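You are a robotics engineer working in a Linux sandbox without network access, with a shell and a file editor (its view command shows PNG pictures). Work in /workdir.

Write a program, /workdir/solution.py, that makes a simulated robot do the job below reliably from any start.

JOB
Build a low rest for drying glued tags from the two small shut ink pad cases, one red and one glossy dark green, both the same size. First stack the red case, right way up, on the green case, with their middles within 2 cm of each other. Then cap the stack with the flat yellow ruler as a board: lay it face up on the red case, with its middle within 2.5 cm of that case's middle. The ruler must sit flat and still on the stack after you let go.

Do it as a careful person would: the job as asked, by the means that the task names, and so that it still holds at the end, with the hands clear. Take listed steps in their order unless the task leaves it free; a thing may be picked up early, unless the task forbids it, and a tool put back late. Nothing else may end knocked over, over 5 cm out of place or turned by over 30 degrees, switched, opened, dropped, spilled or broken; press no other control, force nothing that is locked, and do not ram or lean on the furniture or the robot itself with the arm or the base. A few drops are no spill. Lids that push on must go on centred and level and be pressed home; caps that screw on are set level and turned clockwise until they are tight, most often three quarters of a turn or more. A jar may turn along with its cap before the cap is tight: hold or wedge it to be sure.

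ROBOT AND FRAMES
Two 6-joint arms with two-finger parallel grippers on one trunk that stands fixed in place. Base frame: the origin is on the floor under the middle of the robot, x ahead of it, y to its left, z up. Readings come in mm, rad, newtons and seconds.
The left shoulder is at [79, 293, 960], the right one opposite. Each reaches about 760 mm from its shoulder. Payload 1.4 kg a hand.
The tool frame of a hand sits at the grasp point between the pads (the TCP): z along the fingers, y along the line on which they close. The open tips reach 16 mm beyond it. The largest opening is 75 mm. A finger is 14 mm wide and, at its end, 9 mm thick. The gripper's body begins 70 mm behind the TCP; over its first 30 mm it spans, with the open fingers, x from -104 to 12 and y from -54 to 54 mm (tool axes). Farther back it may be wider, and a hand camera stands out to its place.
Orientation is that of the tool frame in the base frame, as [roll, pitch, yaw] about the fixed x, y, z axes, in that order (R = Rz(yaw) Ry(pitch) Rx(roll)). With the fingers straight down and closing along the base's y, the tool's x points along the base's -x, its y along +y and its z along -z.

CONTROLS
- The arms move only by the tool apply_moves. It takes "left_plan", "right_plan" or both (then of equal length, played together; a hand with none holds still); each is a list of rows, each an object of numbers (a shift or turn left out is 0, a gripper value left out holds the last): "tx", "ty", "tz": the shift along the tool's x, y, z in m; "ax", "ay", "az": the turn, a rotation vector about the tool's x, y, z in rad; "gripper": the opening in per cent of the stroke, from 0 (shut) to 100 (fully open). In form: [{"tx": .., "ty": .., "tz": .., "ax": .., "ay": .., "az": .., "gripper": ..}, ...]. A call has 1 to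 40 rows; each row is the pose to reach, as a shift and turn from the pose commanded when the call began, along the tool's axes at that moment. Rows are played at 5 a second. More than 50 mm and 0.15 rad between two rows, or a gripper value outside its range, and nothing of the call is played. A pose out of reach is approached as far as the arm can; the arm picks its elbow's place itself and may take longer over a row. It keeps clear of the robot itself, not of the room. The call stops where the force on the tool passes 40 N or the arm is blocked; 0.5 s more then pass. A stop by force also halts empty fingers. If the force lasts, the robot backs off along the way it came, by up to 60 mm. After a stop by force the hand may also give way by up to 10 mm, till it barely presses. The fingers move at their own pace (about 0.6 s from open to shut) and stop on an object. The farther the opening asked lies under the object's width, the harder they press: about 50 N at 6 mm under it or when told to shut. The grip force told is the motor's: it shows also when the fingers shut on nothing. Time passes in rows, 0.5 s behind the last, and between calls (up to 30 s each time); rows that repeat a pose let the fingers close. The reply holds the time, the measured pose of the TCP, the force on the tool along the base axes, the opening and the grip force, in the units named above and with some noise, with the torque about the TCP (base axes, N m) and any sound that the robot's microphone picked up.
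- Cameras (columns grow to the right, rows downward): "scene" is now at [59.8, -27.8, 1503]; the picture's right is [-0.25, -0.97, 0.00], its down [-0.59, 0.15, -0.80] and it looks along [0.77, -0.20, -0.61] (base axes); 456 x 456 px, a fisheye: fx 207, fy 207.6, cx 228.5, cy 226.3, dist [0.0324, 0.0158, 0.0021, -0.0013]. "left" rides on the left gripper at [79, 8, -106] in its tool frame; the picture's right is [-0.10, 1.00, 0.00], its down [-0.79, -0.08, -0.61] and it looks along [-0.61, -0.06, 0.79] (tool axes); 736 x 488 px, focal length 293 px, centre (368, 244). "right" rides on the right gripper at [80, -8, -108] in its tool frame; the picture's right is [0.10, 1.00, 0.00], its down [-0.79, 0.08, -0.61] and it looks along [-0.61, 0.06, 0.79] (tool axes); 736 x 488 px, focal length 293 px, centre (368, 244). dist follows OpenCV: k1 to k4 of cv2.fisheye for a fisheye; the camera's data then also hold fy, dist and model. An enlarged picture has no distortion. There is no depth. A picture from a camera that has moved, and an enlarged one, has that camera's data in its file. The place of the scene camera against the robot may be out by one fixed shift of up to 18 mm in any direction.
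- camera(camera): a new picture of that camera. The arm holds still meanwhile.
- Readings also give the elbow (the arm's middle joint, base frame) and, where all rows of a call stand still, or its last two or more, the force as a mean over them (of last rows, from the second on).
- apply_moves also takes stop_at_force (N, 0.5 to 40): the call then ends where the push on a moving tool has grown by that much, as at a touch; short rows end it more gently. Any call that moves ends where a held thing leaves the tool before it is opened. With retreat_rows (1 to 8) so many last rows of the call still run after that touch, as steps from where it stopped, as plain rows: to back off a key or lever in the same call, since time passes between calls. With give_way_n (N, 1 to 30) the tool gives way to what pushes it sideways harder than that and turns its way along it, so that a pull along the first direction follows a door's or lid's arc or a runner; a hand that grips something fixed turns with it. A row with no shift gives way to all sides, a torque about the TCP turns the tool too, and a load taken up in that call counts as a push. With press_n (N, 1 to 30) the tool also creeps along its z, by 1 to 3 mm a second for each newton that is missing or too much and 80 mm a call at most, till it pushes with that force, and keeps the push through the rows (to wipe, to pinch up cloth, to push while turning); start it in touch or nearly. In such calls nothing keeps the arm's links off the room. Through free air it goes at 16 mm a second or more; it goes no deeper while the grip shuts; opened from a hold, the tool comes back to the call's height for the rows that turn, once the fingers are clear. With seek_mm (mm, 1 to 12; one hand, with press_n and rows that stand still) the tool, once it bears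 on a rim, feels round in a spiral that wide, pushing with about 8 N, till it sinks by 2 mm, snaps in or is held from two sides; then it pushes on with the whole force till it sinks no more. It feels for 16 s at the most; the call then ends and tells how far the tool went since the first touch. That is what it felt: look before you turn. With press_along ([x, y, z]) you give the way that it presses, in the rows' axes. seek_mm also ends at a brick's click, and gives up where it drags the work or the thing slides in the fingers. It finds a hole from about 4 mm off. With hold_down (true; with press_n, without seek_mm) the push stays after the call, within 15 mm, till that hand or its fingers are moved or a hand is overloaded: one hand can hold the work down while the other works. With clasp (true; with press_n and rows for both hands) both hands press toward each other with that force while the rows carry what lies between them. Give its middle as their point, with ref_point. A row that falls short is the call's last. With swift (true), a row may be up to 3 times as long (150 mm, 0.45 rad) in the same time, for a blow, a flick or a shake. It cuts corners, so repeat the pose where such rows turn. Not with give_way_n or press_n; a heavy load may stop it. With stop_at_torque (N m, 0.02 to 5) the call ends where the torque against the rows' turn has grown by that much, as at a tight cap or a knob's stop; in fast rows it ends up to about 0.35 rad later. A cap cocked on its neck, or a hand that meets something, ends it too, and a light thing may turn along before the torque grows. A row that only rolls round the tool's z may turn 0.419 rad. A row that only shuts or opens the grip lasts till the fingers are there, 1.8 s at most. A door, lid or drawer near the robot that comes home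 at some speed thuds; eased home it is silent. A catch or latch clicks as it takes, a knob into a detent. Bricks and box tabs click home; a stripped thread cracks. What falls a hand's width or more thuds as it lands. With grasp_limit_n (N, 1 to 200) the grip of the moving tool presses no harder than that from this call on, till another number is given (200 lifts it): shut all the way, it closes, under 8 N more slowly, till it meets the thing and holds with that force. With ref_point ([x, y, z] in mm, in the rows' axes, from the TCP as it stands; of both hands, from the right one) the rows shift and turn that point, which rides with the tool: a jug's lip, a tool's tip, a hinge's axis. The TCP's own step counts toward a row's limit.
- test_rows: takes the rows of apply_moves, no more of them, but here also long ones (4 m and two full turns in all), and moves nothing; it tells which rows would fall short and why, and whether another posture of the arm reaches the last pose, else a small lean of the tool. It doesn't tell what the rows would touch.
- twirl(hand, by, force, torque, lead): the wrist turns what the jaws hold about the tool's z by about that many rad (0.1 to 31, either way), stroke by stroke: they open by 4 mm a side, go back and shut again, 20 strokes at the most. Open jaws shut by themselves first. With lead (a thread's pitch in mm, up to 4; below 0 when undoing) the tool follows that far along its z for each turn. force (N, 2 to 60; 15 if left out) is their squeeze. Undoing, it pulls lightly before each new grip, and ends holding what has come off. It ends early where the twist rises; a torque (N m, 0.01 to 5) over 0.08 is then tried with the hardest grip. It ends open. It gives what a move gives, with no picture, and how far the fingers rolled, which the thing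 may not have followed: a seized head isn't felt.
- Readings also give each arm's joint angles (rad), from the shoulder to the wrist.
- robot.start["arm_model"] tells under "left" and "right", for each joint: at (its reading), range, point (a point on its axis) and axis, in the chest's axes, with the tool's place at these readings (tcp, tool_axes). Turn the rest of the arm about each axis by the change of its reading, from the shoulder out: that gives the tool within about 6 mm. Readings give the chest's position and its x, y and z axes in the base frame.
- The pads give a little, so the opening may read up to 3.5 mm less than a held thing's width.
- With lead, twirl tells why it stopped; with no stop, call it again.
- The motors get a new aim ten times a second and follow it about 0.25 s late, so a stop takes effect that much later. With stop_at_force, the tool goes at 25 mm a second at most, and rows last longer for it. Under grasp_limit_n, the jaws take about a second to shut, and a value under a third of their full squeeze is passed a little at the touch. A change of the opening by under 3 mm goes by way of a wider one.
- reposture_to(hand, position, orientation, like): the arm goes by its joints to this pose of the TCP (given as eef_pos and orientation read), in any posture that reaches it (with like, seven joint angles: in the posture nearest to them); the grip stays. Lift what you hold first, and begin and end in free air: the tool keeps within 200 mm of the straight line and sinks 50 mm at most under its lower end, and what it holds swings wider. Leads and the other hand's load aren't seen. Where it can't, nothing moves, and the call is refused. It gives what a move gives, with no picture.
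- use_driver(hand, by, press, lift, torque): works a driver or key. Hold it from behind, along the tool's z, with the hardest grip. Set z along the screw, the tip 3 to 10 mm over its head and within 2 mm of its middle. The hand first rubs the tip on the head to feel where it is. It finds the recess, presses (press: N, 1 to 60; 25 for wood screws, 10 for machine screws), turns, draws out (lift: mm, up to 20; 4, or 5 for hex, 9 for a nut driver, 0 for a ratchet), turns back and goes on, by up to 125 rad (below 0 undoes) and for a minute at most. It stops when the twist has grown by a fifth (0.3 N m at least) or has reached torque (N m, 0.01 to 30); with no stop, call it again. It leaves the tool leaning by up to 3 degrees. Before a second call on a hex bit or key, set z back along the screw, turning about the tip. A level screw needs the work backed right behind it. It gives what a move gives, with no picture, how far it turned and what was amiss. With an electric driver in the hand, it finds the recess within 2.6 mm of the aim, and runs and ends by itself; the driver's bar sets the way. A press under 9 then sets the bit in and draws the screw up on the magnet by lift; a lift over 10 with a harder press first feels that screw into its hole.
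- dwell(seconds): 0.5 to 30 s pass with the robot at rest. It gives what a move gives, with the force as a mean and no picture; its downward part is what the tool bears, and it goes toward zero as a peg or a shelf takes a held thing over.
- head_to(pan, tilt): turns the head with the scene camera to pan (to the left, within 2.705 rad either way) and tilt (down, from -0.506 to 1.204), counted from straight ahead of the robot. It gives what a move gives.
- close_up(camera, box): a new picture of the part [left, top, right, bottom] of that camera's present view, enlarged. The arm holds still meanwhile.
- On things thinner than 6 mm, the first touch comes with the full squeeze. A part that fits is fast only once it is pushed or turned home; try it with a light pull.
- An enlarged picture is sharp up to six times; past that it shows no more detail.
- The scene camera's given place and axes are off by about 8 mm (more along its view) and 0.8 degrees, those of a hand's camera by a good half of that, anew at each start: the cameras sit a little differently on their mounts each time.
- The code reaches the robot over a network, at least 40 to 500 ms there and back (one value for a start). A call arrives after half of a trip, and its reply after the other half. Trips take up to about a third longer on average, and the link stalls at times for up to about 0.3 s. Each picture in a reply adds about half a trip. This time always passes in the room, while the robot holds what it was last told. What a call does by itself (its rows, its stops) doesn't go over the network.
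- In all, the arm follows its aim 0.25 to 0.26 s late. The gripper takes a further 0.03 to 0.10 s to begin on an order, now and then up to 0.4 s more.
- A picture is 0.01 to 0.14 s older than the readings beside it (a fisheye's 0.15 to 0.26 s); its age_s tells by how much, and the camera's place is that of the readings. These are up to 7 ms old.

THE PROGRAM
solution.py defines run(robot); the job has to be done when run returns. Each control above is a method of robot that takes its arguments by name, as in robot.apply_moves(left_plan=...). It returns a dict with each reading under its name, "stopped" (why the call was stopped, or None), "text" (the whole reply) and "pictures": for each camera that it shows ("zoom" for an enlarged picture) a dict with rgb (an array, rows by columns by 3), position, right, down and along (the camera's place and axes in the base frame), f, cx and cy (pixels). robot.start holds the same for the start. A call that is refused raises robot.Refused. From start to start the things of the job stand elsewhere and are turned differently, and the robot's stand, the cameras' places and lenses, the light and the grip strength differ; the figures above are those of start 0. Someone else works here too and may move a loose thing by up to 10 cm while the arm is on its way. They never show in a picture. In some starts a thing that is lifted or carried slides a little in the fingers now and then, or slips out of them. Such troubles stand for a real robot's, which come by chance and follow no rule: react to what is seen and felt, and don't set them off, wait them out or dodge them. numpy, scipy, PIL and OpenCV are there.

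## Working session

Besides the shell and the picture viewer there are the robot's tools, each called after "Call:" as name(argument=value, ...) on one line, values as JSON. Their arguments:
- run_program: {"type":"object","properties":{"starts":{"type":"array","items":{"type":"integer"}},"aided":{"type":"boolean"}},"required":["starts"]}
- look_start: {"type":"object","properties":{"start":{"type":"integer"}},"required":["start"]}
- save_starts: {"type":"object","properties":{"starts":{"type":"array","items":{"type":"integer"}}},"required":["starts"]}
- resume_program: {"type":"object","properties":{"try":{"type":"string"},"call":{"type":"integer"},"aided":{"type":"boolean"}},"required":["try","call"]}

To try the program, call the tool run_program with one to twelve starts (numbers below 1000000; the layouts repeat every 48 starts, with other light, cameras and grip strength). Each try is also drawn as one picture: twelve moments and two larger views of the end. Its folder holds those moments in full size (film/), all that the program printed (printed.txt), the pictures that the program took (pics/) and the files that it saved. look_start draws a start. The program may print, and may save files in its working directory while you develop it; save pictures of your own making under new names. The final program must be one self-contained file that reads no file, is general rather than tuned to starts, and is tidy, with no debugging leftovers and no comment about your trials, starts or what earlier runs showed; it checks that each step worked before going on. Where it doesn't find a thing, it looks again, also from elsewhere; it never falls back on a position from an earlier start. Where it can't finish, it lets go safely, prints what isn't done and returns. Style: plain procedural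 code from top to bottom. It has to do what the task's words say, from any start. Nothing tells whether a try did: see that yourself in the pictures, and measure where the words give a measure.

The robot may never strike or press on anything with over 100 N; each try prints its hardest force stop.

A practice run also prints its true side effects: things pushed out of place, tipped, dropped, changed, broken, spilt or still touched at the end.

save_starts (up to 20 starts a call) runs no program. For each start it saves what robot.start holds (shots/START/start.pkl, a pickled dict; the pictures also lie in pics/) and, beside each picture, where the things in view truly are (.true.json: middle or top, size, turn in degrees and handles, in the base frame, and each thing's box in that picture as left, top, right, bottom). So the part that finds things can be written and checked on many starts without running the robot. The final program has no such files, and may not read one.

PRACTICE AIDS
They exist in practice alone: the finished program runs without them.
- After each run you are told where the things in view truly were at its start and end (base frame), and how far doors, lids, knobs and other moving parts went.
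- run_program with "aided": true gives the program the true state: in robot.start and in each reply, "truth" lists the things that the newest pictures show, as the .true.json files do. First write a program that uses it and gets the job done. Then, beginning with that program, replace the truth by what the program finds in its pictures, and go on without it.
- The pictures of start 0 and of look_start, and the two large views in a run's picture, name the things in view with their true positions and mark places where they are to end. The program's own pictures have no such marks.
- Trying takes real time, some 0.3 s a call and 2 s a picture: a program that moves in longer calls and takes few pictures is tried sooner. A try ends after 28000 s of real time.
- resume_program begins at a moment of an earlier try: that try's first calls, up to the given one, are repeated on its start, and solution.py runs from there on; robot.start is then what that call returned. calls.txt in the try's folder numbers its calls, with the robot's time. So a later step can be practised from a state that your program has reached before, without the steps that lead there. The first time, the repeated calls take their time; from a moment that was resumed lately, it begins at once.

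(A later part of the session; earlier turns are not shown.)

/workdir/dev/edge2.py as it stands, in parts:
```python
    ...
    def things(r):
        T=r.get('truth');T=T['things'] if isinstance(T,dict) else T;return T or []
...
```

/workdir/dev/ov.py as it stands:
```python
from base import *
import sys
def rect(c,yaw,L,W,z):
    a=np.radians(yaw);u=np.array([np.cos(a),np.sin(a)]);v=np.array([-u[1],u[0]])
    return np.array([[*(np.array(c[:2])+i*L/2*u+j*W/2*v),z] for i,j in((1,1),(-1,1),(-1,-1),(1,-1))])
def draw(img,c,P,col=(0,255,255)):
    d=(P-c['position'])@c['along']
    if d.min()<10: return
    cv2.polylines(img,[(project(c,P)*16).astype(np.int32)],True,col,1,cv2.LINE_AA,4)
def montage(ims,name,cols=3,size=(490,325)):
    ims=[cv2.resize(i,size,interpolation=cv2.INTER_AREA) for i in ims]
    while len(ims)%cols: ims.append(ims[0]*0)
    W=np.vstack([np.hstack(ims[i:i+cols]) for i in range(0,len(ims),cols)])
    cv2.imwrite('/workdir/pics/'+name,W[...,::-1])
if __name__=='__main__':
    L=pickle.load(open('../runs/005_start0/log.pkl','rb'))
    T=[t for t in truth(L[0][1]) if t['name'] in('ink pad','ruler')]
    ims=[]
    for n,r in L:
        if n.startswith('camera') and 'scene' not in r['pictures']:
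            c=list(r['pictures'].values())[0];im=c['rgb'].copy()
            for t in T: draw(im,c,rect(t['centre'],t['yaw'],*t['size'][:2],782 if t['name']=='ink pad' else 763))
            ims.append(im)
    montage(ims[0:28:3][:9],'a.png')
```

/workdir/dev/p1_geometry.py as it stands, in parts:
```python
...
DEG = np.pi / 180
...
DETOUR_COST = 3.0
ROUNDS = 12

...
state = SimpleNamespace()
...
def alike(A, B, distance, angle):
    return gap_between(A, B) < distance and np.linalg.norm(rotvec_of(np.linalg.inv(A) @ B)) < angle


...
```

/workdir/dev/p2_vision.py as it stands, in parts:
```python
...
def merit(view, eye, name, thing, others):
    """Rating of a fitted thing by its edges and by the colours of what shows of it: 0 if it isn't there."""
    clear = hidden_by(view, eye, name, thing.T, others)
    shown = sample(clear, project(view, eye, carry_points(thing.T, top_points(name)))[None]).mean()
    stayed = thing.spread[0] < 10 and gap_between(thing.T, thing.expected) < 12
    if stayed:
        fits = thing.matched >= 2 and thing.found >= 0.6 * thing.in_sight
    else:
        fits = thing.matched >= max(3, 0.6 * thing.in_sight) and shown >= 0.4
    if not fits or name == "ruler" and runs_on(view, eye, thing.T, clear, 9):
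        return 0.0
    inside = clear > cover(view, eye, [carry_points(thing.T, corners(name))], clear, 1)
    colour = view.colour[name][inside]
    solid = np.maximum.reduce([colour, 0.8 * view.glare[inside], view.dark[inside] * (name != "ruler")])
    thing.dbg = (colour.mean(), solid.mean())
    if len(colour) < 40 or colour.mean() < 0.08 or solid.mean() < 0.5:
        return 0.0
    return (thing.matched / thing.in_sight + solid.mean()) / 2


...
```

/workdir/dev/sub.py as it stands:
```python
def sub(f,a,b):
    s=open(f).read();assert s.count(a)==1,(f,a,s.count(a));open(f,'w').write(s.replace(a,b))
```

```bash
cd /workdir/dev; cat p5_job.py dbg.py mk.sh
```

```text
# ---------------------------------------------------------------- the job

def holding():
    """Tells whether the held thing is still in the fingers."""
    held = state.held
    if held and abs(state.reply[held.side + "_gripper_width"] - SIZE[held.name][1] + 1) > 5:
        note('LOST', state.reply[held.side + "_gripper_width"])
        state.held = None
    return state.held is not None


def look_at(side, name, near, lowest):
    """Bring the hand's camera to a view of a thing from above the tool pose near, and locate it."""
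    opening = None if state.held else OPENING.get(name, STROKE) if state.calibrated[side] else STROKE
    for extra in (0, 50):
        if not move(side, viewpoint(side, name, near, lowest + extra), opening=opening):
            return False
        view = hand_view(side)
        if holding():
            check_hold(view)
        if locate(view, name):
            return True
    return False


def sight(side, name):
    """First look with an arm: steep and from high up, because its readings may still be far out."""
    place = state.things[name][:3, 3]
    out = place - SHOULDER[side]
    near = hand_pose(*place, np.arctan2(out[1], out[0]), np.interp(np.linalg.norm(out[:2]), [450, 700], [0.1, 0.5]))
    state.sighted[side] = look_at(side, name, near, 140)
    return state.sighted[side]


def reach_for(plan, name):
    """Bring the open fingers down round a thing, watching that it stays put; tells whether they are there."""
    side, before = plan.side, state.things[name]
    up = before[:3, 2]

    def grasp(height=0.0):
        return pose(height * up) @ state.things[name] @ plan.grip

    def unmoved():
        return locate(hand_view(side), name, [state.things[name]]) and alike(before, state.things[name], 14, 6 * DEG)

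    if not (move(side, raised(grasp(30), 30), grasp(30), step=20.0, opening=OPENING[name]) and unmoved()):
        return False
    on_table = before[2, 3] < TABLE + 1
    if not move(side, grasp(14), step=10.0):
        return False
    borne = lower(side, grasp(), -up, 0.0 if name == "red" else 8.0 if on_table else 4.0)
    there = unmoved()
    if there and name == "ruler":  # its ends are out of the hand's sight
        view = close_view(name, state.things[name])
        there = not runs_on(view, camera_pose(view, state.error["scene"]), state.things[name], view.clear, 14)
    left = miss(side, grasp())[0]
    note('down', borne, there, left, grasp()[:3, :3].T @ left)
    return there and abs(left @ grasp()[:3, 1]) < 8 and -left @ up < 5 and (borne or name == "red" or not on_table)


def grip(side, name):
    """Shut the fingers on a thing and lift it; tells whether it came along."""
    origin = state.things.pop(name)
    T = np.linalg.inv(hand(side)) @ origin
    T = turn_about(T[:3, 3], np.cross(T[:3, 1], [0, np.sign(T[1, 1]), 0])) @ T  # the pads square and centre it
    T[1, 3] = 0
    state.held = SimpleNamespace(side=side, name=name, origin=origin, T=T, taken=T)
    state.grips += 1
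    set_opening(side, 0, rows=7)
    note('width', state.reply[side + "_gripper_width"])
    if holding():
        check_hold(hand_view(side))
        state.held.taken = state.held.T
        rise(side, LIFT[name])
    if holding():
        check_hold(hand_view(side))
        return True
    set_opening(side, OPENING[name])
    rise(side, 55)
    return False


def take(side, name, support):
    """Pick a thing up in the way that best suits laying it on the support; tells whether it is held."""
    if not state.sighted[side] and not sight(side, name):
        return False
    for _ in range(4):
        plan = choose(name, support, [side])
        expected = state.things[name] @ plan.grip
        if plan.cost == np.inf or not look_at(side, name, expected, 70):
            return False
        plan = choose(name, support, [side])
        note('plan', describe(plan))
        if plan.cost == np.inf:
            return False
        if alike(expected, state.things[name] @ plan.grip, 25, 15 * DEG):
            if reach_for(plan, name):
                return grip(side, name)
            rise(side, 55)
    return False


def plan_carry(support):
    """Where the held thing goes next: to its support or a spot on the table, and failing these straight down.

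    A case that has sunk in the fingers can swing open and hang by its lid, so it is laid down for a new grip.
    """
    held = state.held
    loose = held.name == "red" and held.sunk > 6 and state.grips < 5
    if loose: note('NOTE loose', held.sunk)
    plan = choose(held.name, None if loose else support, [held.side])
    if plan.cost == np.inf:
        plan = choose(held.name, None, [held.side])
    if plan.cost == np.inf:
        plan.goal, plan.grip = resting(held.name, hand(held.side) @ held.T), np.linalg.inv(held.taken)
    note('plan', describe(plan))
    return plan


def set_down(plan, support):
    """Lower the held thing onto its goal, watching that the support stays put; tells whether it is there."""
    side, name = plan.side, state.held.name

    def tool(height):
        return raised(plan.goal, height) @ plan.grip

    above = np.clip(-miss(side, tool(0))[0][2], 35, LIFT[name])
    if not (move(side, tool(above), tool(18), step=20.0) and holding()):
        return False
    view = hand_view(side)
    if check_hold(view):
        measured = np.linalg.inv(state.held.T)
        if hand_cost(side, name, (plan.goal @ measured)[None], crowded=not plan.final) < np.inf:
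            plan.grip = measured
    if plan.final:
        before = state.things[support]
        locate(view, support)
        if not alike(before, state.things[support], 10, 10 * DEG):
            return False
        plan.goal = pose(state.things[support][:3, 3] - before[:3, 3]) @ plan.goal
    if plan.final and name == "ruler":  # only the head sees how far along it is held
        held = state.held
        T, sign = hand(side) @ held.T, -np.sign(held.T[0, 0])
        view = close_view(name, T)
        slid = pose((sign * far_end(view, camera_pose(view, state.error["scene"]), T, sign), 0, 0))
        held.T, held.taken, plan.grip = held.T @ slid, held.taken @ slid, np.linalg.inv(slid) @ plan.grip
    borne = lower(side, tool(0), -UP, 8.0 if name == "red" else 0.0)
    left = miss(side, tool(0))[0]
    note('down', borne, left)
    return not plan.final or name == "ruler" or borne and left[2] > -10


def let_go():
    """Open the fingers, draw the hand back and see where the thing lies."""
    side, name = state.held.side, state.held.name
    relax(side)
    check_hold(hand_view(side))
    state.things[name], state.held = resting(name, hand(side) @ state.held.T), None
    set_opening(side, SIZE[name][1] + 6, rows=3)
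    set_opening(side, OPENING[name], rows=4)
    rise(side, 60)
    locate(hand_view(side), name)


def put(support):
    """Carry the held thing to its support and let go of it; if that can't be done, lay it on the table."""
    side = state.held.side
    for target in (support, support, support, None, None):
        plan = plan_carry(target)
        if plan.final:
            found = look_at(side, support, plan.goal @ plan.grip, 45 if support == "green" else 35)
            if not holding():
                return
            plan = plan_carry(support if found and (support == "green" or state.things[support][2, 3] > TABLE + 10) else None)
        if set_down(plan, support):
            break
        if holding():
            rise(side, 30)
        if not holding():
            return
    if holding():
        let_go()


def turn_over():
    """Turn the held ruler over by passing it to the other hand; it stays held if that can't be done."""
    giver, taker = state.held.side, OTHER[state.held.side]
    plan = handover()
    note('NOTE handover', plan.cost, plan.give[:3, 3], plan.takes[0][:3, 3])
    if plan.cost == np.inf or not (move(giver, raised(plan.give, 35), plan.give, step=20.0) and holding()):
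        return
    takes = [pose(-miss(giver, plan.give)[0]) @ plan.takes[0]] + plan.takes[1:]
    before = takes[0] @ pose((0, 0, -70))
    if not (move(taker, raised(before, 80), before, opening=OPENING["ruler"]) and move(taker, takes[0], step=12.0)):
        park(taker)
        return
    push_aim(taker, *miss(taker, takes[0]))
    set_opening(taker, 0, rows=7)
    set_opening(giver, OPENING["ruler"])
    state.held = None
    move(giver, hand(giver) @ pose((0, 0, -70)), step=15.0)
    park(giver)
    move(taker, *takes[1:], step=20.0)
    set_opening(taker, 25)
    move(taker, hand(taker) @ pose((0, 0, -70)), step=10.0)


def unseen():
    return [name for name in SIZE if name not in state.seen]


def survey():
    """Find all things: with the head camera, and what that doesn't show with those of the hands."""
    state.seen = set()
    for side in SHOULDER:
        park(side)
    for pan in (0.0, 0.5, -0.5):
        if unseen():
            turn_head(pan, 0.95)
            view = head_view([560 * np.cos(pan), 560 * np.sin(pan), TABLE], 85)
            if not pan:
                state.wide = view
            for name in 2 * list(SIZE)[::-1]:
                if name in unseen() and not (name in state.things and locate(close_view(name, state.things[name]), name)):
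                    find_anywhere(view, name)
    for side, sign in (("right", -1), ("left", 1)):
        for x, y, tilt in ((530, 130, 0.5), (380, 130, 0.1), (500, 330, 0.5)):
            if unseen():
                move(side, hand_pose(x, sign * y, TABLE + 190, np.arctan2(sign * (y - 300), x), tilt), opening=STROKE)
                view = hand_view(side)
                for name in unseen():
                    if not (name in state.things and locate(view, name)):
                        find_anywhere(view, name)
        park(side)
    if unseen() == ["green"] and "green" in state.things and lies_on("red", "green", 30):
        state.seen.add("green")  # it is hidden under the red case


def lies_on(name, support, within):
    T, base = state.things[name], state.things[support]
    return is_level(T) and abs(T[2, 3] - base[2, 3] - SIZE[support][2]) < 3 and gap_between(T, base) < within


def next_step():
    """The thing to move next and its support, or None when the job is done."""
    if not lies_on("red", "green", 16):
        return ("ruler", None) if state.things["ruler"][2, 3] > TABLE + 1 else ("red", "green")
    if not state.face_up:
        return "ruler", None
    return None if lies_on("ruler", "red", 19) else ("ruler", "red")


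def build():
    """Look and carry in turn until the rest stands; gives what is amiss, or None."""
    for turn in range(ROUNDS + 1):
        survey()
        note('SURVEY', unseen(), 'gaps', [round(float(gap_between(state.things[a], state.things[b])), 1) for a, b in (('red', 'green'), ('ruler', 'red')) if len(state.things) == 3])
        if unseen():
            return "could not find " + " and ".join(TITLE[name] for name in unseen())
        step = next_step()
        if step is None:
            return None
        name, support = step
        plan = choose(name, support, SHOULDER)
        if plan.cost == np.inf:  # an arm's reach is known well only once it has looked for itself
            for side in SHOULDER:
                sight(side, name)
                park(side)
            plan = choose(name, support, SHOULDER)
        note('plan', describe(plan))
        if plan.cost == np.inf or turn == ROUNDS:
            return f"could not lay {TITLE[name]} on {TITLE.get(support, 'the table')}"
        turning = name == "ruler" and not state.face_up
        if turning:
            sight(OTHER[plan.side], name)
            park(OTHER[plan.side])
        if take(plan.side, name, support) and turning:
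            turn_over()
        if holding():
            put(support)


def run(robot):
    begin(robot)
    trouble = build()
    print(f"Not done: {trouble}." if trouble else "The red case lies on the green one, and the ruler on top.")

# ---- development harness
import pickle as _pk, time as _time
np.set_printoptions(suppress=True,linewidth=200,precision=1)
_LOG=[];_NOTES=[]
def note(*a): _NOTES.append(f'[{len(_LOG)-1}] '+' '.join(f'{x:.2f}' if isinstance(x,float) else str(x) for x in a))
class _Rec:
    def __init__(s,r): s.r=r;s.start=r.start;s.Refused=r.Refused;_LOG.append(('start',{},r.start))
    def __getattr__(s,n):
        def f(**k):
            r=getattr(s.r,n)(**k);_LOG.append((n,k,r))
            if n=='apply_moves' and r['stopped']: note('STOPPED',r['stopped'])
            if n=='camera' and 'truth' in r and k['camera']!='scene':
                T=r['truth'];T=T['things'] if isinstance(T,dict) else T
                note('   truth',' | '.join(f"{t['name'][:5]} {t['centre']} {t.get('yaw',t.get('now'))} {t.get('tilt','')}" for t in T if t['name'] in('ink pad','ruler') or 'pad lid' in t['name'] and abs(t['now'])>0.5))
            return r
        return f
_SNAP=[]
import copy as _cp
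def _state():
    d={k:_cp.deepcopy(v) for k,v in vars(state).items() if k not in('robot','reply','head_picture','wide')}
    d['reply']={k:v for k,v in state.reply.items() if k!='pictures'};return d
_locate=locate
def locate(view,name,guesses=None):
    bef=_state();old=dict(state.things);t=_time.time();ok=_locate(view,name,guesses);e=state.error[view.camera]
    k=max(i for i,l in enumerate(_LOG) if l[2].get('pictures'))
    mv=''
    if ok and name in old: d=np.linalg.inv(old[name])@state.things[name];mv=f'moved {d[:2,3]} {heading(d)/DEG:.1f}'
    note('look',view.camera,name,ok,(f'{state.things[name][:3,3]} {heading(state.things[name])/DEG:.0f}' if ok else ''),mv,'lean %.0f'%(np.arccos(min(state.things[name][2,2],1))/DEG) if ok and not is_level(state.things[name]) else '','err',e[:-3]/DEG,e[-3:],'%.1fs'%(_time.time()-t))
    _SNAP.append((k,name,ok,camera_pose(view,e),all_poses(view),bef,view.camera,guesses))
    return ok
_check=check_hold
def check_hold(view):
    bef=_state();old=state.held.T;ok=_check(view);d=np.linalg.inv(old)@state.held.T
    k=max(i for i,l in enumerate(_LOG) if l[2].get('pictures'));note('hold',ok,d[:3,3],rotvec_of(d)/DEG,state.held.name,'sunk %.1f'%state.held.sunk)
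    _SNAP.append((k,'held',ok,camera_pose(view,state.error[view.camera]),all_poses(view),bef,view.camera,None))
    return ok
_run=run
def run(robot):
    try: _run(_Rec(robot))
    finally:
        if getattr(robot,'replay',0) is not True: _pk.dump(_LOG,open('log.pkl','wb'))
        _pk.dump(_SNAP,open('snap.pkl','wb'));open('notes.txt','w').write('\n'.join(_NOTES)+'\n')
def describe(p):
    g=p.grip;tilt=np.arctan2(-g[2,0],-g[2,2]);d=np.array([np.cos(heading(g)),np.sin(heading(g))])
    return f'{p.side} cost {p.cost:.1f} tilt {tilt/DEG:.0f} back {-g[:2,3]@d-TIP_REACH*np.sin(tilt):.0f} final {p.final} goal {p.goal[:3,3]} {heading(p.goal)/DEG:.0f}'
#!/bin/bash
cd /workdir/dev; cat p1_geometry.py p2_vision.py p3_motion.py "$@" > ../solution.py
```

```bash
cd /workdir/dev; sed -n 138,320p p2_vision.py; cat look.py reg.py | head -120
```

```text
    best, reach = start, np.array(reach, float)
    for _ in range(3):
        along, across, turn = grid(*map(np.linspace, -reach, reach, steps))
        poses = best @ flat_pose(along, across, 0, turn)
        scores = likeness(view, eye, name, poses, clear) - 1e-4 * gap_between(poses, start)
        best = poses[scores.argmax()]
        reach, steps = 1.5 * reach / (np.array(steps) - 1), (5, 5, 5)
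    return scores.max(), best


def along_ruler(view, eye, T, clear, places):
    """For these places on the ruler's line: how much it looks like a ruler there, and whether they show.

    Where glare takes its colour, the ruler is still yellower or brighter than what lies to both sides.
    """
    x, y = np.meshgrid(places, [-9.0, 9.0, -25.0, 25.0])
    pixels = project(view, eye, carry_points(T, np.stack([x, y, 0 * x + SIZE["ruler"][2]], -1)))
    colour, tint, light, shown = (sample(image, pixels) for image in (view.colour["ruler"], view.tint["ruler"], view.light, clear))
    stands_out = (tint[:2].mean(0) - tint[2:]) / 0.15 + np.maximum(light[:2].mean(0) - light[2:], 0) / 0.25
    return np.maximum(colour[:2].mean(0), np.clip(stands_out * shown[2:], 0, 1).min(0)), shown[:2].min(0)


def runs_on(view, eye, T, clear, slack):
    """Tells whether the ruler's yellow goes on for more than slack past an end of the pose T."""
    x, y = grid(SIZE["ruler"][0] / 2 + np.r_[0, slack:slack + 16:3], [-6.0, 6.0])
    for sign in (-1, 1):
        pixels = project(view, eye, carry_points(T, np.c_[sign * x, y, 0 * x + SIZE["ruler"][2]])).reshape(2, -1, 2)
        shown = (sample(clear, pixels) > 0.99) & (np.linalg.norm(pixels - pixels[:, :1], axis=-1) > 5)
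        if shown.sum() > 3 and sample(view.colour["ruler"], pixels)[shown].mean() > 0.5:
            return True
    return False


def far_end(view, eye, T, sign):
    """How far beyond its place at T the ruler's end on this side of x lies; 0 unless that is plain to see."""
    beyond = np.arange(-60, 61, 2.0)
    likely, _ = along_ruler(view, eye, T, view.clear, sign * (SIZE["ruler"][0] / 2 + beyond))
    cut = 10 + np.argmax(np.cumsum(likely - 0.5)[10:-10])
    note('NOTE far end', beyond[cut], likely[:cut].mean(), likely[cut + 2:].mean())
    plain = likely[:cut].mean() > 0.8 and likely[cut + 2:].mean() < 0.2 and abs(beyond[cut]) > 5
    return np.clip(beyond[cut], -22, 22) if plain else 0.0


def refine(view, eye, name, clear, start):
    """The likest pose close to start, and its likeness."""
    if name != "ruler":
        return climb(view, eye, name, clear, start, (30, 30, 9 * DEG), (9, 9, 3))
    _, start = climb(view, eye, name, clear, start, (30, 30, 9 * DEG), (3, 13, 11))
    shifts, half = np.arange(-100, 101, 4), SIZE[name][0] / 2
    likely, shown = along_ruler(view, eye, start, clear, np.arange(-100 - half, 101 + half, 4))
    gains = np.convolve((likely - 0.5) * shown, np.ones(len(likely) - len(shifts) + 1), "valid")
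    start = start @ flat_pose(shifts[np.argmax(gains - 0.01 * np.abs(shifts))], 0, 0, 0)
    return climb(view, eye, name, clear, start, (2, 2, 0.5 * DEG), (3, 3, 3))


def lifted(view, eye, name, clear, flat):
    """Poses in which a thing could rest that looks as if it lay on the table at flat, with their likeness."""
    found = []
    for height in np.arange(1 + 2 * len(BELOW[name])) * SIZE["red"][2] / 2:
        ray = eye[:3, 3] - flat[:3, 3]
        T = resting(name, pose(ray * height / ray[2]) @ flat)
        if abs(T[2, 3] - TABLE - height) < 8:
            score, T = refine(view, eye, name, clear, T)
            found.append((score, resting(name, T)))
    return found


def search(view, eye, name, clear, near=None):
    """Likely poses of a thing, near a pose or anywhere in reach, with their likeness; best first."""
    mask = cv2.morphologyEx(np.uint8(view.colour[name] * clear > 0.5), cv2.MORPH_CLOSE, np.ones((5, 5), np.uint8))
    _, labels, stats, _ = cv2.connectedComponentsWithStats(mask)
    found, blobs = [], 0
    for label in 1 + np.argsort(-stats[1:, cv2.CC_STAT_AREA])[:25]:
        points = on_plane(view, eye, np.argwhere(labels == label)[:, ::-1], TABLE + SIZE[name][2])
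        middle = np.median(points, axis=0)
        if near is None:
            wanted = blobs < 8 and min(np.linalg.norm(middle - shoulder[:2]) for shoulder in SHOULDER.values()) < 860
        else:
            wanted = blobs < 2 and np.linalg.norm(middle - near[:2, 3]) < 150 + SIZE[name][0] / 2
        if not wanted or len(points) < 12:
            continue
        blobs += 1
        if name == "ruler":
            axis = np.linalg.eigh(np.cov(points.T))[1][:, 1]
            start = flat_pose(*middle, TABLE, np.arctan2(axis[1], axis[0]))
            found.append(climb(view, eye, name, clear, start, (140, 15, 6 * DEG), (29, 7, 7)))
        else:
            for yaw in (0, 60 * DEG, 120 * DEG):
                found.append(climb(view, eye, name, clear, flat_pose(*middle, TABLE, yaw), (40, 40, 24 * DEG), (11, 11, 5)))
    found = [item for score, T in found if score > 0.25 for item in lifted(view, eye, name, clear, T)]
    return sorted(found, key=lambda item: -item[0])


# ---------------------------------------------------------------- fine fit to edges

def ruler_outline(towards):
    """Edges of the ruler, whose rim is rounded, seen from this point of its own frame."""
    radius, edges = SIZE["ruler"][2] / 2, []
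    for normal, along, distance, half in sides("ruler"):
        rim = normal * (distance - radius) + radius * UP
        out = normal * max(towards[2] - radius, 1.0) - UP * ((towards - rim) @ normal)
        out /= np.linalg.norm(out)
        if distance < half or out[2] < np.cos(18 * DEG):  # the far end can't be made out at a grazing angle
            edges.append((rim + radius * out + np.outer([3 - half, half - 3], along), -out, "rim", 0.4))
    return edges


def outline(name, towards):
    """Edges of a thing seen from this point of its own frame: (ends, way inward, look, play in mm)."""
    if name == "ruler":
        return ruler_outline(towards)
    height = SIZE[name][2]
    edges, facing = [], []
    for index, (normal, along, distance, half) in enumerate(sides(name)):
        ends = normal * (distance - 0.2) + np.outer([3 - half, half - 3], along)
        slope = (towards @ normal - distance) / max(towards[2], 1.0)
        facing.append(slope > 0)
        if slope <= 0:
            if towards[2] > height + 0.12 * np.linalg.norm(towards[:2]):
                edges.append((ends + (height - 0.8) * UP, -normal, "top", 0.3))
        else:
            if index % 2 == 0:
                edges.append((ends + LID_RIM * UP, UP, "colour", 0.3))
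            elif slope < 1.0:  # the lid has no rim on its hinge side, which may be either long side
                edges.append((ends + (LID_RIM + 3) * UP, UP, "colour", 0.3 + 3 * np.sin(np.arctan(slope))))
            if slope > 0.25:
                edges.append((ends - 0.3 * normal + 0.5 * UP, UP, "dark", 0.4))
    for index, (normal, _, distance, _) in enumerate(sides(name)):
        other, _, other_distance, _ = sides(name)[index - 1]
        if facing[index] != facing[index - 1]:
            corner = normal * (distance - 0.4) + other * (other_distance - 0.4)
            inward = -other if facing[index] else -normal
            edges.append((corner + np.outer([2, height - 2], UP), inward, "dark", 0.6))
    return edges


def edge_samples(view, eye, ends, T, clear, count):
    """Points of an edge, and their pixels, spread evenly over what the picture shows of it; None if that is too little."""
    points = ends[0] + np.linspace(0, 1, 300)[:, None] * (ends[1] - ends[0])
    pixels = project(view, eye, carry_points(T, points))
    inside = (pixels > 3).all(1) & (pixels < np.array(view.shape[::-1]) - 4).all(1)
    shown = inside & (sample(clear, pixels[None])[0] > 0.99)
    length = np.cumsum(shown * np.linalg.norm(np.gradient(pixels, axis=0), axis=1))
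    if shown.mean() < 0.1 or length[-1] < 9:
        return None
    chosen = np.searchsorted(length, (np.arange(count) + 0.5) / count * length[-1])
    return points[chosen], pixels[chosen]


def find_edge(view, eye, name, edge, T, clear, radius):
    """Look for an edge within radius pixels of where it should be.

    Gives None if it is out of sight, else a record whose pixels are None if nothing is there.
    """
    ends, inward, look, play = edge
    count = 24
    samples = edge_samples(view, eye, ends, T, clear, count)
    if samples is None:
        return None
    points, pixels = samples
    run = pixels[-1] - pixels[0]
    share = (pixels - pixels[0]) @ run / (run @ run)
    normal = np.array([run[1], -run[0]]) / np.linalg.norm(run)
    if (project(view, eye, carry_points(T, points[:1] + inward))[0] - pixels[0]) @ normal > 0:
        normal = -normal
    record = SimpleNamespace(name=name, normal=normal, pixels=None)

    offsets = np.arange(-radius - 4, radius + 5)
    across = np.clip(pixels[:, None] + offsets[:, None] * normal, 0, np.array(view.shape[::-1]) - 1)

    def slope(image):
        return np.gradient(sample(image, across), axis=1)

    if look == "dark":
        strength = np.maximum(slope(view.light), 0) / 0.15
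    elif look == "rim":
        strength = np.maximum(np.maximum(-slope(np.minimum(view.tint[name], 0.4)) / 0.05, -1.5 * slope(view.face[name])), 0)
    else:
        strength = np.maximum(-slope(view.tint[name]), 0) / 0.1
        if look == "top":
            strength += 1.5 * np.maximum(-slope(view.glare), 0)
    lean = int(min(1.5 * radius, 0.15 * np.linalg.norm(run))) + 1
    middle, skew = np.meshgrid(np.arange(4, len(offsets) - 4), np.arange(-lean, lean + 1), indexing="ij")
# re-run one look from its snapshot: python look.py RUN CALL [name] [zoom box l t r b]
import pickle,sys,glob
exec(open('p1_geometry.py').read()+open('p2_vision.py').read())
from ov import montage
def note(*a): pass
np.set_printoptions(suppress=True,linewidth=200,precision=1)
def restore(L,s):
    import copy
    vars(state).update(copy.deepcopy(s[5]));pic=list(L[s[0]][2]['pictures'].values())[0]
    return pic,make_view(s[6],pic)
if __name__=='__main__':
    d=glob.glob(f'../runs/{sys.argv[1]}*')[0];L=pickle.load(open(d+'/log.pkl','rb'));S=pickle.load(open(d+'/snap.pkl','rb'))
    s=[s for s in S if s[0]==int(sys.argv[2]) and (len(sys.argv)<4 or s[1]==sys.argv[3])][0]
    pic,v=restore(L,s);ims=[];_fit=fit;_merit=merit
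    def fit(view,eye_of,start,error,cov,things,others,radii):
        T0={n:t.T for n,t in things.items()}
        r=_fit(view,eye_of,start,error,cov,things,others,radii);eye=eye_of(r[0]);z=2
        im=pic['rgb'].copy();im[view.clear==0]//=2;im=cv2.resize(im,None,fx=z,fy=z,interpolation=cv2.INTER_CUBIC)
        print('fit',r[0][:-3]/DEG,r[0][-3:]);box=[]
        for n,t in things.items():
            cl=hidden_by(view,eye,n,t.T,{**others,**{k:q.T for k,q in things.items()}});txt=[]
            for e in outline(n,(np.linalg.inv(t.T)@eye)[:3,3]):
                rec=find_edge(view,eye,n,e,t.T,cl,3)
                m=None if rec is None or rec.pixels is None else misfit(view,eye,t.T,rec)
                col=(90,90,255) if rec is None else (255,0,255) if m is None else (0,255,255) if abs(m).max()<2.2 else (255,128,0)
                txt.append(e[2][:3]+(':-' if rec is None else ':no' if m is None else str(m)))
                P=carry_points(t.T,e[0][0]+np.linspace(0,1,20)[:,None]*(e[0][1]-e[0][0]));P=P[(P-eye[:3,3])@eye[:3,2]>10]
                px=project(view,eye,P)*z+(z-1)/2;box.append(px)
                cv2.polylines(im,[(px*16).astype(np.int32)],False,col,1,cv2.LINE_AA,4)
            print('  ',n,t.T[:3,3],'%.1f'%(heading(t.T)/DEG),t.matched,t.in_sight,'like %.2f merit %.2f'%(likeness(view,eye,n,t.T[None],cl)[0],_merit(view,eye,n,t,others)),np.round(getattr(t,'dbg',0),2).tolist(),' '.join(txt))
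        B=np.clip(np.vstack(box),0,np.array(im.shape[1::-1]));lo,hi=B.min(0)-40,B.max(0)+40;c=(lo+hi)/2;h=max((hi-lo)[1],(hi-lo)[0]/1.5)/2
        ims.append(cv2.warpAffine(im,np.array([[1,0,1.5*h-c[0]],[0,1,h-c[1]]]),(int(3*h),int(2*h))))
        return r
    print('held' if s[1]=='held' else 'locate',(check_hold(v) if s[1]=='held' else locate(v,s[1],s[7])))
    import os
    if os.environ.get("LAST"): ims=ims[-1:]
    n=len(ims)
    if n: montage(ims[:6],'a.png',*((1,(1050,700)) if n==1 else (2,(750,500)) if n<=4 else (3,(525,350))))
# regression over snapshots: python reg.py [-a] [-n name] RUN...
import pickle,sys,glob,copy,time
from multiprocessing import Pool
exec(open('p1_geometry.py').read()+open('p2_vision.py').read())
def note(*a): pass
np.set_printoptions(suppress=True,linewidth=200,precision=1)
A=sys.argv[1:];ALL='-a' in A;A=[a for a in A if a!='-a'];NAME=None
if '-n' in A: i=A.index('-n');NAME=A[i+1];del A[i:i+2]
def one(d):
    cv2.setNumThreads(1)
    L=pickle.load(open(d+'/log.pkl','rb'));S=pickle.load(open(d+'/snap.pkl','rb'));out=[];n=f=0
    for s in S:
        vars(state).update(copy.deepcopy(s[5]));pic=list(L[s[0]][2]['pictures'].values())[0]
        if state.held and not hasattr(state.held,'taken'): state.held.taken=state.held.T
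        name=state.held.name if s[1]=='held' else s[1]
        if NAME and NAME not in (name,s[1]): continue
        v=make_view(s[6],pic);n+=1
        if s[1]=='held':
            ok=check_hold(v);T=state.held.T;new=all_poses(v)[name]
            txt=f'inhand {np.linalg.inv(T)[:3,3]} pitch {np.arctan2(T[2,0],T[0,0])/DEG:.1f} yaw {np.arcsin(T[1,0])/DEG:.1f} roll {np.arcsin(T[1,2])/DEG:.1f}'
        else:
            ok=locate(v,s[1],s[7]);new=state.things.get(name);txt=''
        dd=0
        if ok and s[2]:
            e=camera_pose(v,state.error[v.camera]);dT=np.linalg.inv(np.linalg.inv(s[3])@s[4][name])@np.linalg.inv(e)@new
            dd=max(np.linalg.norm(dT[:3,3])/3,np.linalg.norm(rotvec_of(dT))/DEG/2);txt+=f' diff {dT[:3,3]} {rotvec_of(dT)/DEG}'
        f+=not ok
        if ALL or ok!=s[2] or not ok or dd>1: out.append(f'  {s[0]} {s[6]} {s[1]} was {s[2]} now {ok} {txt}')
    return f'{d[8:]}: {n} looks, {f} failed\n'+'\n'.join(out)
if __name__=='__main__':
    D=[d for a in A for d in sorted(glob.glob(f'../runs/{a}*')) if glob.glob(d+'/snap.pkl')]
    with Pool(2) as p:
        for r in p.imap(one,D): print(r.strip())
```

```bash
cd /workdir/dev; cat n.sh; N=60 ./n.sh 024_start114 24 40; OMP_NUM_THREADS=1 python look.py 024_start114 34 green
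```

```text
#!/bin/bash
# n.sh RUN [from] [to] [all]
f=$(ls -d /workdir/runs/$1*|head -1)/notes.txt
awk -v a=${2:-0} -v b=${3:-9999} '{k=substr($1,2)+0; if(k>=a&&k<=b)print}' $f | sed 's/ink p //g; s/\.0,/,/g; s/\.0\]/]/g; s/  */ /g; s/\[ /[/g; s/ \]/]/g; s/ [0-9.]*s$//' | if [ -z "$4" ]; then grep -vE ' lower | truth | rise ' | sed 's/ err .*//'; else cat; fi | cut -c1-140 | head -${N:-70}
[24] width 54.70
[25] hold True [1.2 0. 0.9] [0. -0.2 0.] red sunk -0.9
[30] hold True [-0.1 0. 0.1] [0. 0.3 0.] red sunk -0.1
[30] plan right cost 0.0 tilt 10 back 1 final True goal [529.7 -134.2 780.] -40
[32] hold True [0.1 0. 0.] [0. -0.2 0.] red sunk -0.1
[32] look right green True [548.9 -132.2 760.] 50 moved [14. -13.3] 0.1
[32] plan right cost 0.2 tilt 10 back 1 final True goal [548.9 -132.2 780.] -40
[34] hold True [-0.3 0. 0.2] [0. 0.1 0.] red sunk -0.3
[34] look right green False
fit [-0.2  5.6 -0.9 -3.7] [18.4 12.7 -8.7]
   green [ 545.3 -129.8  760. ] 44.2 3 6 like 0.03 merit 0.00 0 top:no col:no dar[1.4 0.6] top[ 1.4 -0. ] top:- dar:no dar[-0.9  0.9]
fit [-0.2  5.4 -1.1 -3. ] [20.8 12.4 -6.6]
   green [ 531.  -133.5  760. ] 50.2 6 6 like 0.39 merit 0.00 0 top[0.5 0.5] col[0.6 0.6] dar[-0.2 -0.1] top[-0.1  0.4] top:- dar[ 0.2 -1.4] dar[ 0.5 -0.3]
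fit [-0.1  5.5 -0.9 -3.1] [20.1 12.9 -6.8]
   green [ 521.4 -143.8  760. ] 49.8 4 7 like 0.22 merit 0.00 0 top[-0.2 -0.3] col[0.7 0.5] dar[ 0.4 -0.2] top:no top[0.3 0.3] dar:no dar:no
locate False
```

View /workdir/pics/a.png

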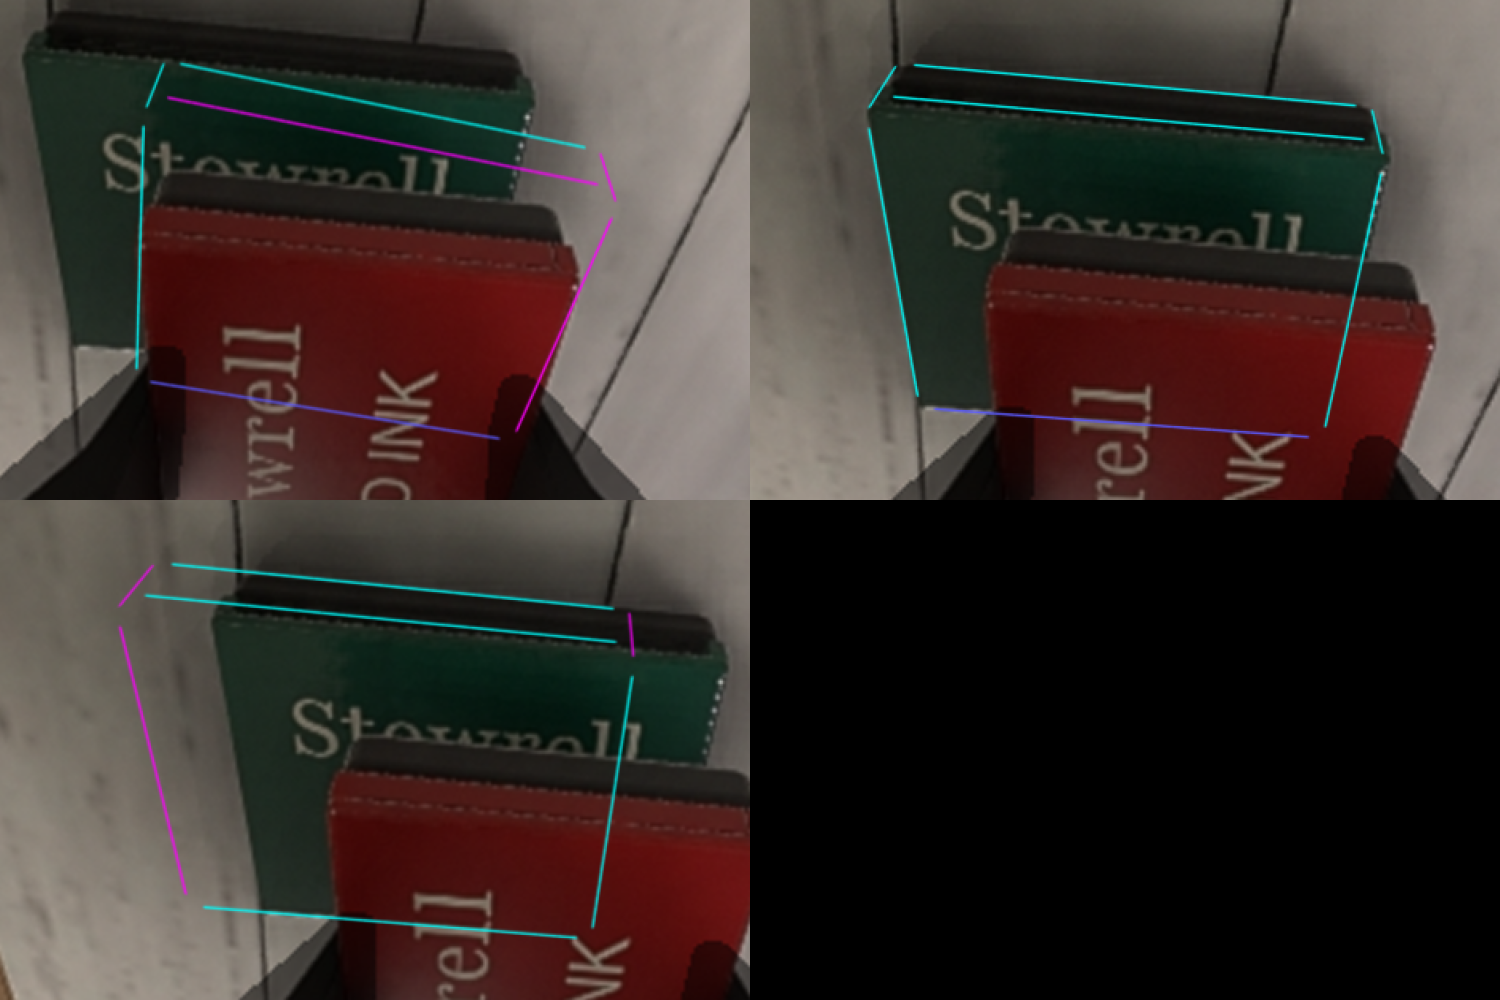

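```bash
cd /workdir/dev; python - <<'E'
from sub import sub
sub('p2_vision.py','fits = thing.matched >= max(3, 0.6 * thing.in_sight) and shown >= 0.4','fits = thing.matched >= max(3 if shown >= 0.4 else 5, 0.6 * thing.in_sight)')
sub('p5_job.py','if not alike(before, state.things[support], 10, 10 * DEG):','if not alike(before, state.things[support], 25, 10 * DEG):')
sub('p1_geometry.py','ROUNDS = 12','ROUNDS = 16')
E
N=120 ./n.sh 024_start147 120 330 | grep -v ' hold '
```

```text
[124] face scene 0.16882603 1.00
[124] look scene ruler True [406.9 267.7 760.] 128 moved [0.1 0.2] -0.0
[125] look scene red True [711.4 -53.5 780.] 26 moved [0. -0.1] 0.0
[125] SURVEY [] gaps [1.6, 442.6]
[125] plan left cost 2.2 tilt 47 back 60 final True goal [711.4 -53.5 800.] 151
[127] look left ruler True [407.4 268.2 760.] 128 moved [0. -0.7] -0.1
[127] plan left cost 2.4 tilt 50 back 60 final True goal [711.4 -53.5 800.] 146
[129] look left ruler True [405.8 267. 760.] 128 moved [0. 2.] -0.5
[139] look left ruler False
[139] down True False [-0.1 -0.3 -2.3] [1.6 -0.2 1.6]
[145] look left ruler True [407.5 268.2 760.] 128 moved [0. -2.1] 0.4
[145] plan left cost 2.3 tilt 47 back 60 final True goal [711.4 -53.5 800.] 151
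[147] look left ruler True [405.6 266.8 760.] 128 moved [0. 2.4] -0.5
[157] look left ruler False
[157] down True False [0.7 -0.1 -2.1] [1.2 0.5 1.8]
[163] look left ruler False
[165] look left ruler True [406.7 270.5 760.] 128 moved [2.3 -3.1] 0.8
[165] plan left cost 1.9 tilt 47 back 48 final True goal [711.4 -53.5 800.] 151
[167] look left ruler True [404.1 268.6 760.] 128 moved [0. 3.2] -0.9
[177] look left ruler True [403.6 269.6 760.] 127 moved [1.1 -0.2] -0.0
[178] down True True [-1.9 1.8 -2.2] [3.4 -0.4 -0.3]
[179] width 32.40
[185] plan left cost 0.5 tilt 47 back 45 final True goal [711.4 -53.5 800.] 146
[187] look left red True [723.4 -145.1 760.] 17 moved [-29.8 -87.5] -9.6
[187] plan left cost 4.6 tilt 47 back 45 final False goal [620. 80. 760.] -150
[201] down True [-1.2 0.4 -2.5]
[210] face left 0.109716065 0.76
[210] look left ruler True [622.9 77.4 760.] -150 moved [-0. 1.6] 0.3
[215] face scene 0.10953882 0.42
[215] look scene ruler True [625.1 90.5 760.] -150 moved [-8.5 -10.2] -0.1
[216] look scene red False
[217] look scene red True [710. -54.9 780.] 26 moved [13.1 90.2] 9.6
[217] SURVEY [] gaps [1.4, 168.4]
[217] plan right cost 1.1 tilt 47 back 24 final True goal [710. -54.9 800.] -154
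[219] face right 0.10353507 0.95
[219] look right ruler True [626.8 93.4 760.] -150 moved [-2.9 -1.6] 0.2
[219] plan right cost 1.1 tilt 47 back 24 final True goal [710.9 -53.4 800.] -154
[221] face right 0.11206092 0.77
[221] look right ruler True [626.7 93.6 760.] -150 moved [-0. -0.2] 0.0
[233] face right 0.112157516 0.70
[233] look right ruler True [626.7 93.6 760.] -150 moved [0. -0.1] 0.1
[234] down True True [-1.5 -0.8 -1.8] [2.4 0. -0.]
[235] width 32.60
[241] plan right cost 0.1 tilt 48 back 22 final True goal [711.3 -54. 800.] -154
[243] LOST 0.10
[243] look right red True [710.1 -53.3 780.] 26 moved [-0.8 1.1] -0.1
[248] face scene 0.12845479 0.74
[248] look scene ruler True [637.4 29.7 760.] -146
[248] SURVEY [] gaps [1.3, 110.8]
[248] plan right cost 1.1 tilt 47 back 24 final True goal [709.9 -54.1 800.] -149
[250] face right 0.10755214 0.98
[250] look right ruler True [637.4 30.2 760.] -146 moved [-0.3 -0.4] 0.2
[250] plan right cost 1.1 tilt 47 back 24 final True goal [710.6 -53. 800.] -154
[252] face right 0.10916972 0.79
[252] look right ruler True [637.4 30.2 760.] -145 moved [-0. -0.] 0.0
[264] face right 0.09649844 0.75
[264] look right ruler True [637.5 30.1 760.] -145 moved [-0. 0.1] 0.0
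[265] down True True [-2.4 -1.3 -1.9] [3.2 0.3 -0.6]
[266] width 32.50
[271] LOST 0.00
[281] face scene 0.13441288 0.69
[281] look scene ruler True [627.1 25.7 760.] -145
[281] SURVEY [] gaps [1.4, 114.7]
[281] plan right cost 1.1 tilt 44 back 24 final True goal [709.5 -53.9 800.] -154
[283] face right 0.111944586 0.98
[283] look right ruler True [627.4 26.1 760.] -144 moved [-0.5 -0.1] 0.4
[283] plan right cost 1.1 tilt 47 back 24 final True goal [710.3 -53.5 800.] -154
[285] face right 0.11675398 0.76
[285] look right ruler True [627.5 26.1 760.] -144 moved [-0. 0.1] 0.0
[297] face right 0.109480634 0.69
[297] look right ruler True [627.6 25.9 760.] -144 moved [-0. 0.2] 0.1
[298] down True True [-1.3 -1.6 -1.1] [2.2 -0.6 -0.7]
[299] width 32.60
[305] plan right cost 0.1 tilt 48 back 22 final True goal [709.4 -53.9 800.] -149
[307] look right red True [710.9 -55.2 780.] 26 moved [0.7 -1.8] 0.4
[307] plan right cost 0.1 tilt 48 back 22 final True goal [710.9 -55.2 800.] -154
[309] look right red False
[310] NOTE far end 0.00 1.0 0.092347845
[325] down True [-0.8 -0.3 -1.7]
```

```bash
cd /workdir/dev; OMP_NUM_THREADS=1 python look.py 024_start147 187 red | cut -c1-200; cp ../pics/a.png ../pics/b.png;  OMP_NUM_THREADS=1 python look.py 024_start147 139 ruler | cut -c1-200
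```

```text
fit [-0.2  1.1  2.2  0.1] [32.6 -0.3 -0.7]
   red [701.8 -58.4 780. ] 32.8 3 4 like 0.20 merit 0.74 [0.23000000417232513, 0.7300000190734863] col[1.2 2.7] dar:no top:no top[ 0.3 -0.3] dar[ 0.6 -0.7] dar[-0.2  0.3]
fit [ 0.6 -0.2  1.2  1.5] [29.1 -8.2 -1.7]
   red [702.  -51.6 780. ] 16.7 3 4 like 0.22 merit 0.73 [0.2199999988079071, 0.7200000286102295] top:no dar:no top[1.2 0.5] top[-1.2  1.4] dar[-3.4 -4.6] dar[0.9 2. ]
fit [0.6 0.1 1.2 1.8] [30.  -8.6 -2.4]
   red [699.2 -41.2 780. ] 17.1 3 4 like 0.25 merit 0.73 [0.20999999344348907, 0.7200000286102295] top:no dar:no top[-0.4  0.1] top[-1.2  1.5] dar[ 1.3 -0.1] dar[1.  1.7]
fit [0.6 0.1 1.2 1.8] [30.  -8.6 -2.4]
   red [699.3 -41.2 780. ] 17.1 3 4 like 0.25 merit 0.73 [0.20999999344348907, 0.7200000286102295] top:no dar:no top[-0.4  0.1] top[-1.2  1.5] dar[ 1.3 -0.1] dar[0.8 1.8]
fit [ 0.2 -0.1  1.7  0.8] [29.  -4.8 -0.7]
   red [ 723.7 -146.8  760. ] 16.9 4 4 like 0.25 merit 0.96 [0.5099999904632568, 0.9200000166893005] top[-1.4  0.3] dar:- top[-0.3 -0.1] top[-1.4  1.6] dar:- dar[ 1.7 -0.1]
fit [-0.  -0.1  1.7  0.9] [27.7 -4.8 -0.8]
   red [ 720.1 -147.1  760. ] 16.5 4 5 like 0.24 merit 0.86 [0.49000000953674316, 0.9200000166893005] top:no dar[ 2.  -5.7] top[-0.1 -0.4] top[-1.8  1.1] dar:- dar[ 1.6 -0. ]
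   green [712.2 -51.3 760. ] 76.1 2 7 like 0.00 merit 0.00 0 col:no dar:no dar[-0.4  2. ] top[ 7.9 -4.6] top:no dar[ 1.6 -2. ] dar:no
fit [ 0.2 -0.1  1.7  0.9] [29.1 -5.  -0.8]
   red [ 723.4 -145.1  760. ] 16.7 4 4 like 0.25 merit 0.96 [0.5099999904632568, 0.9200000166893005] top:no dar:- top[-0.2 -0.5] top[-1.5  1.5] dar:- dar[ 1.5 -0.2]
locate True
fit [0.1 0.8 1.6 0.5] [23.   5.9 -2.4]
   ruler [405.8 267.  760. ] 127.6 2 3 like 0.18 merit 0.00 0 rim:no rim[-0.4  0.3] rim[-0.1  0.1]
fit [0.2 0.5 1.5 0.9] [23.9  1.4 -2.3]
   ruler [405.5 267.6 760. ] 127.6 3 3 like 0.20 merit 0.00 0 rim:no rim[-0.3  0.3] rim[-0.1  0.1]
locate False
```

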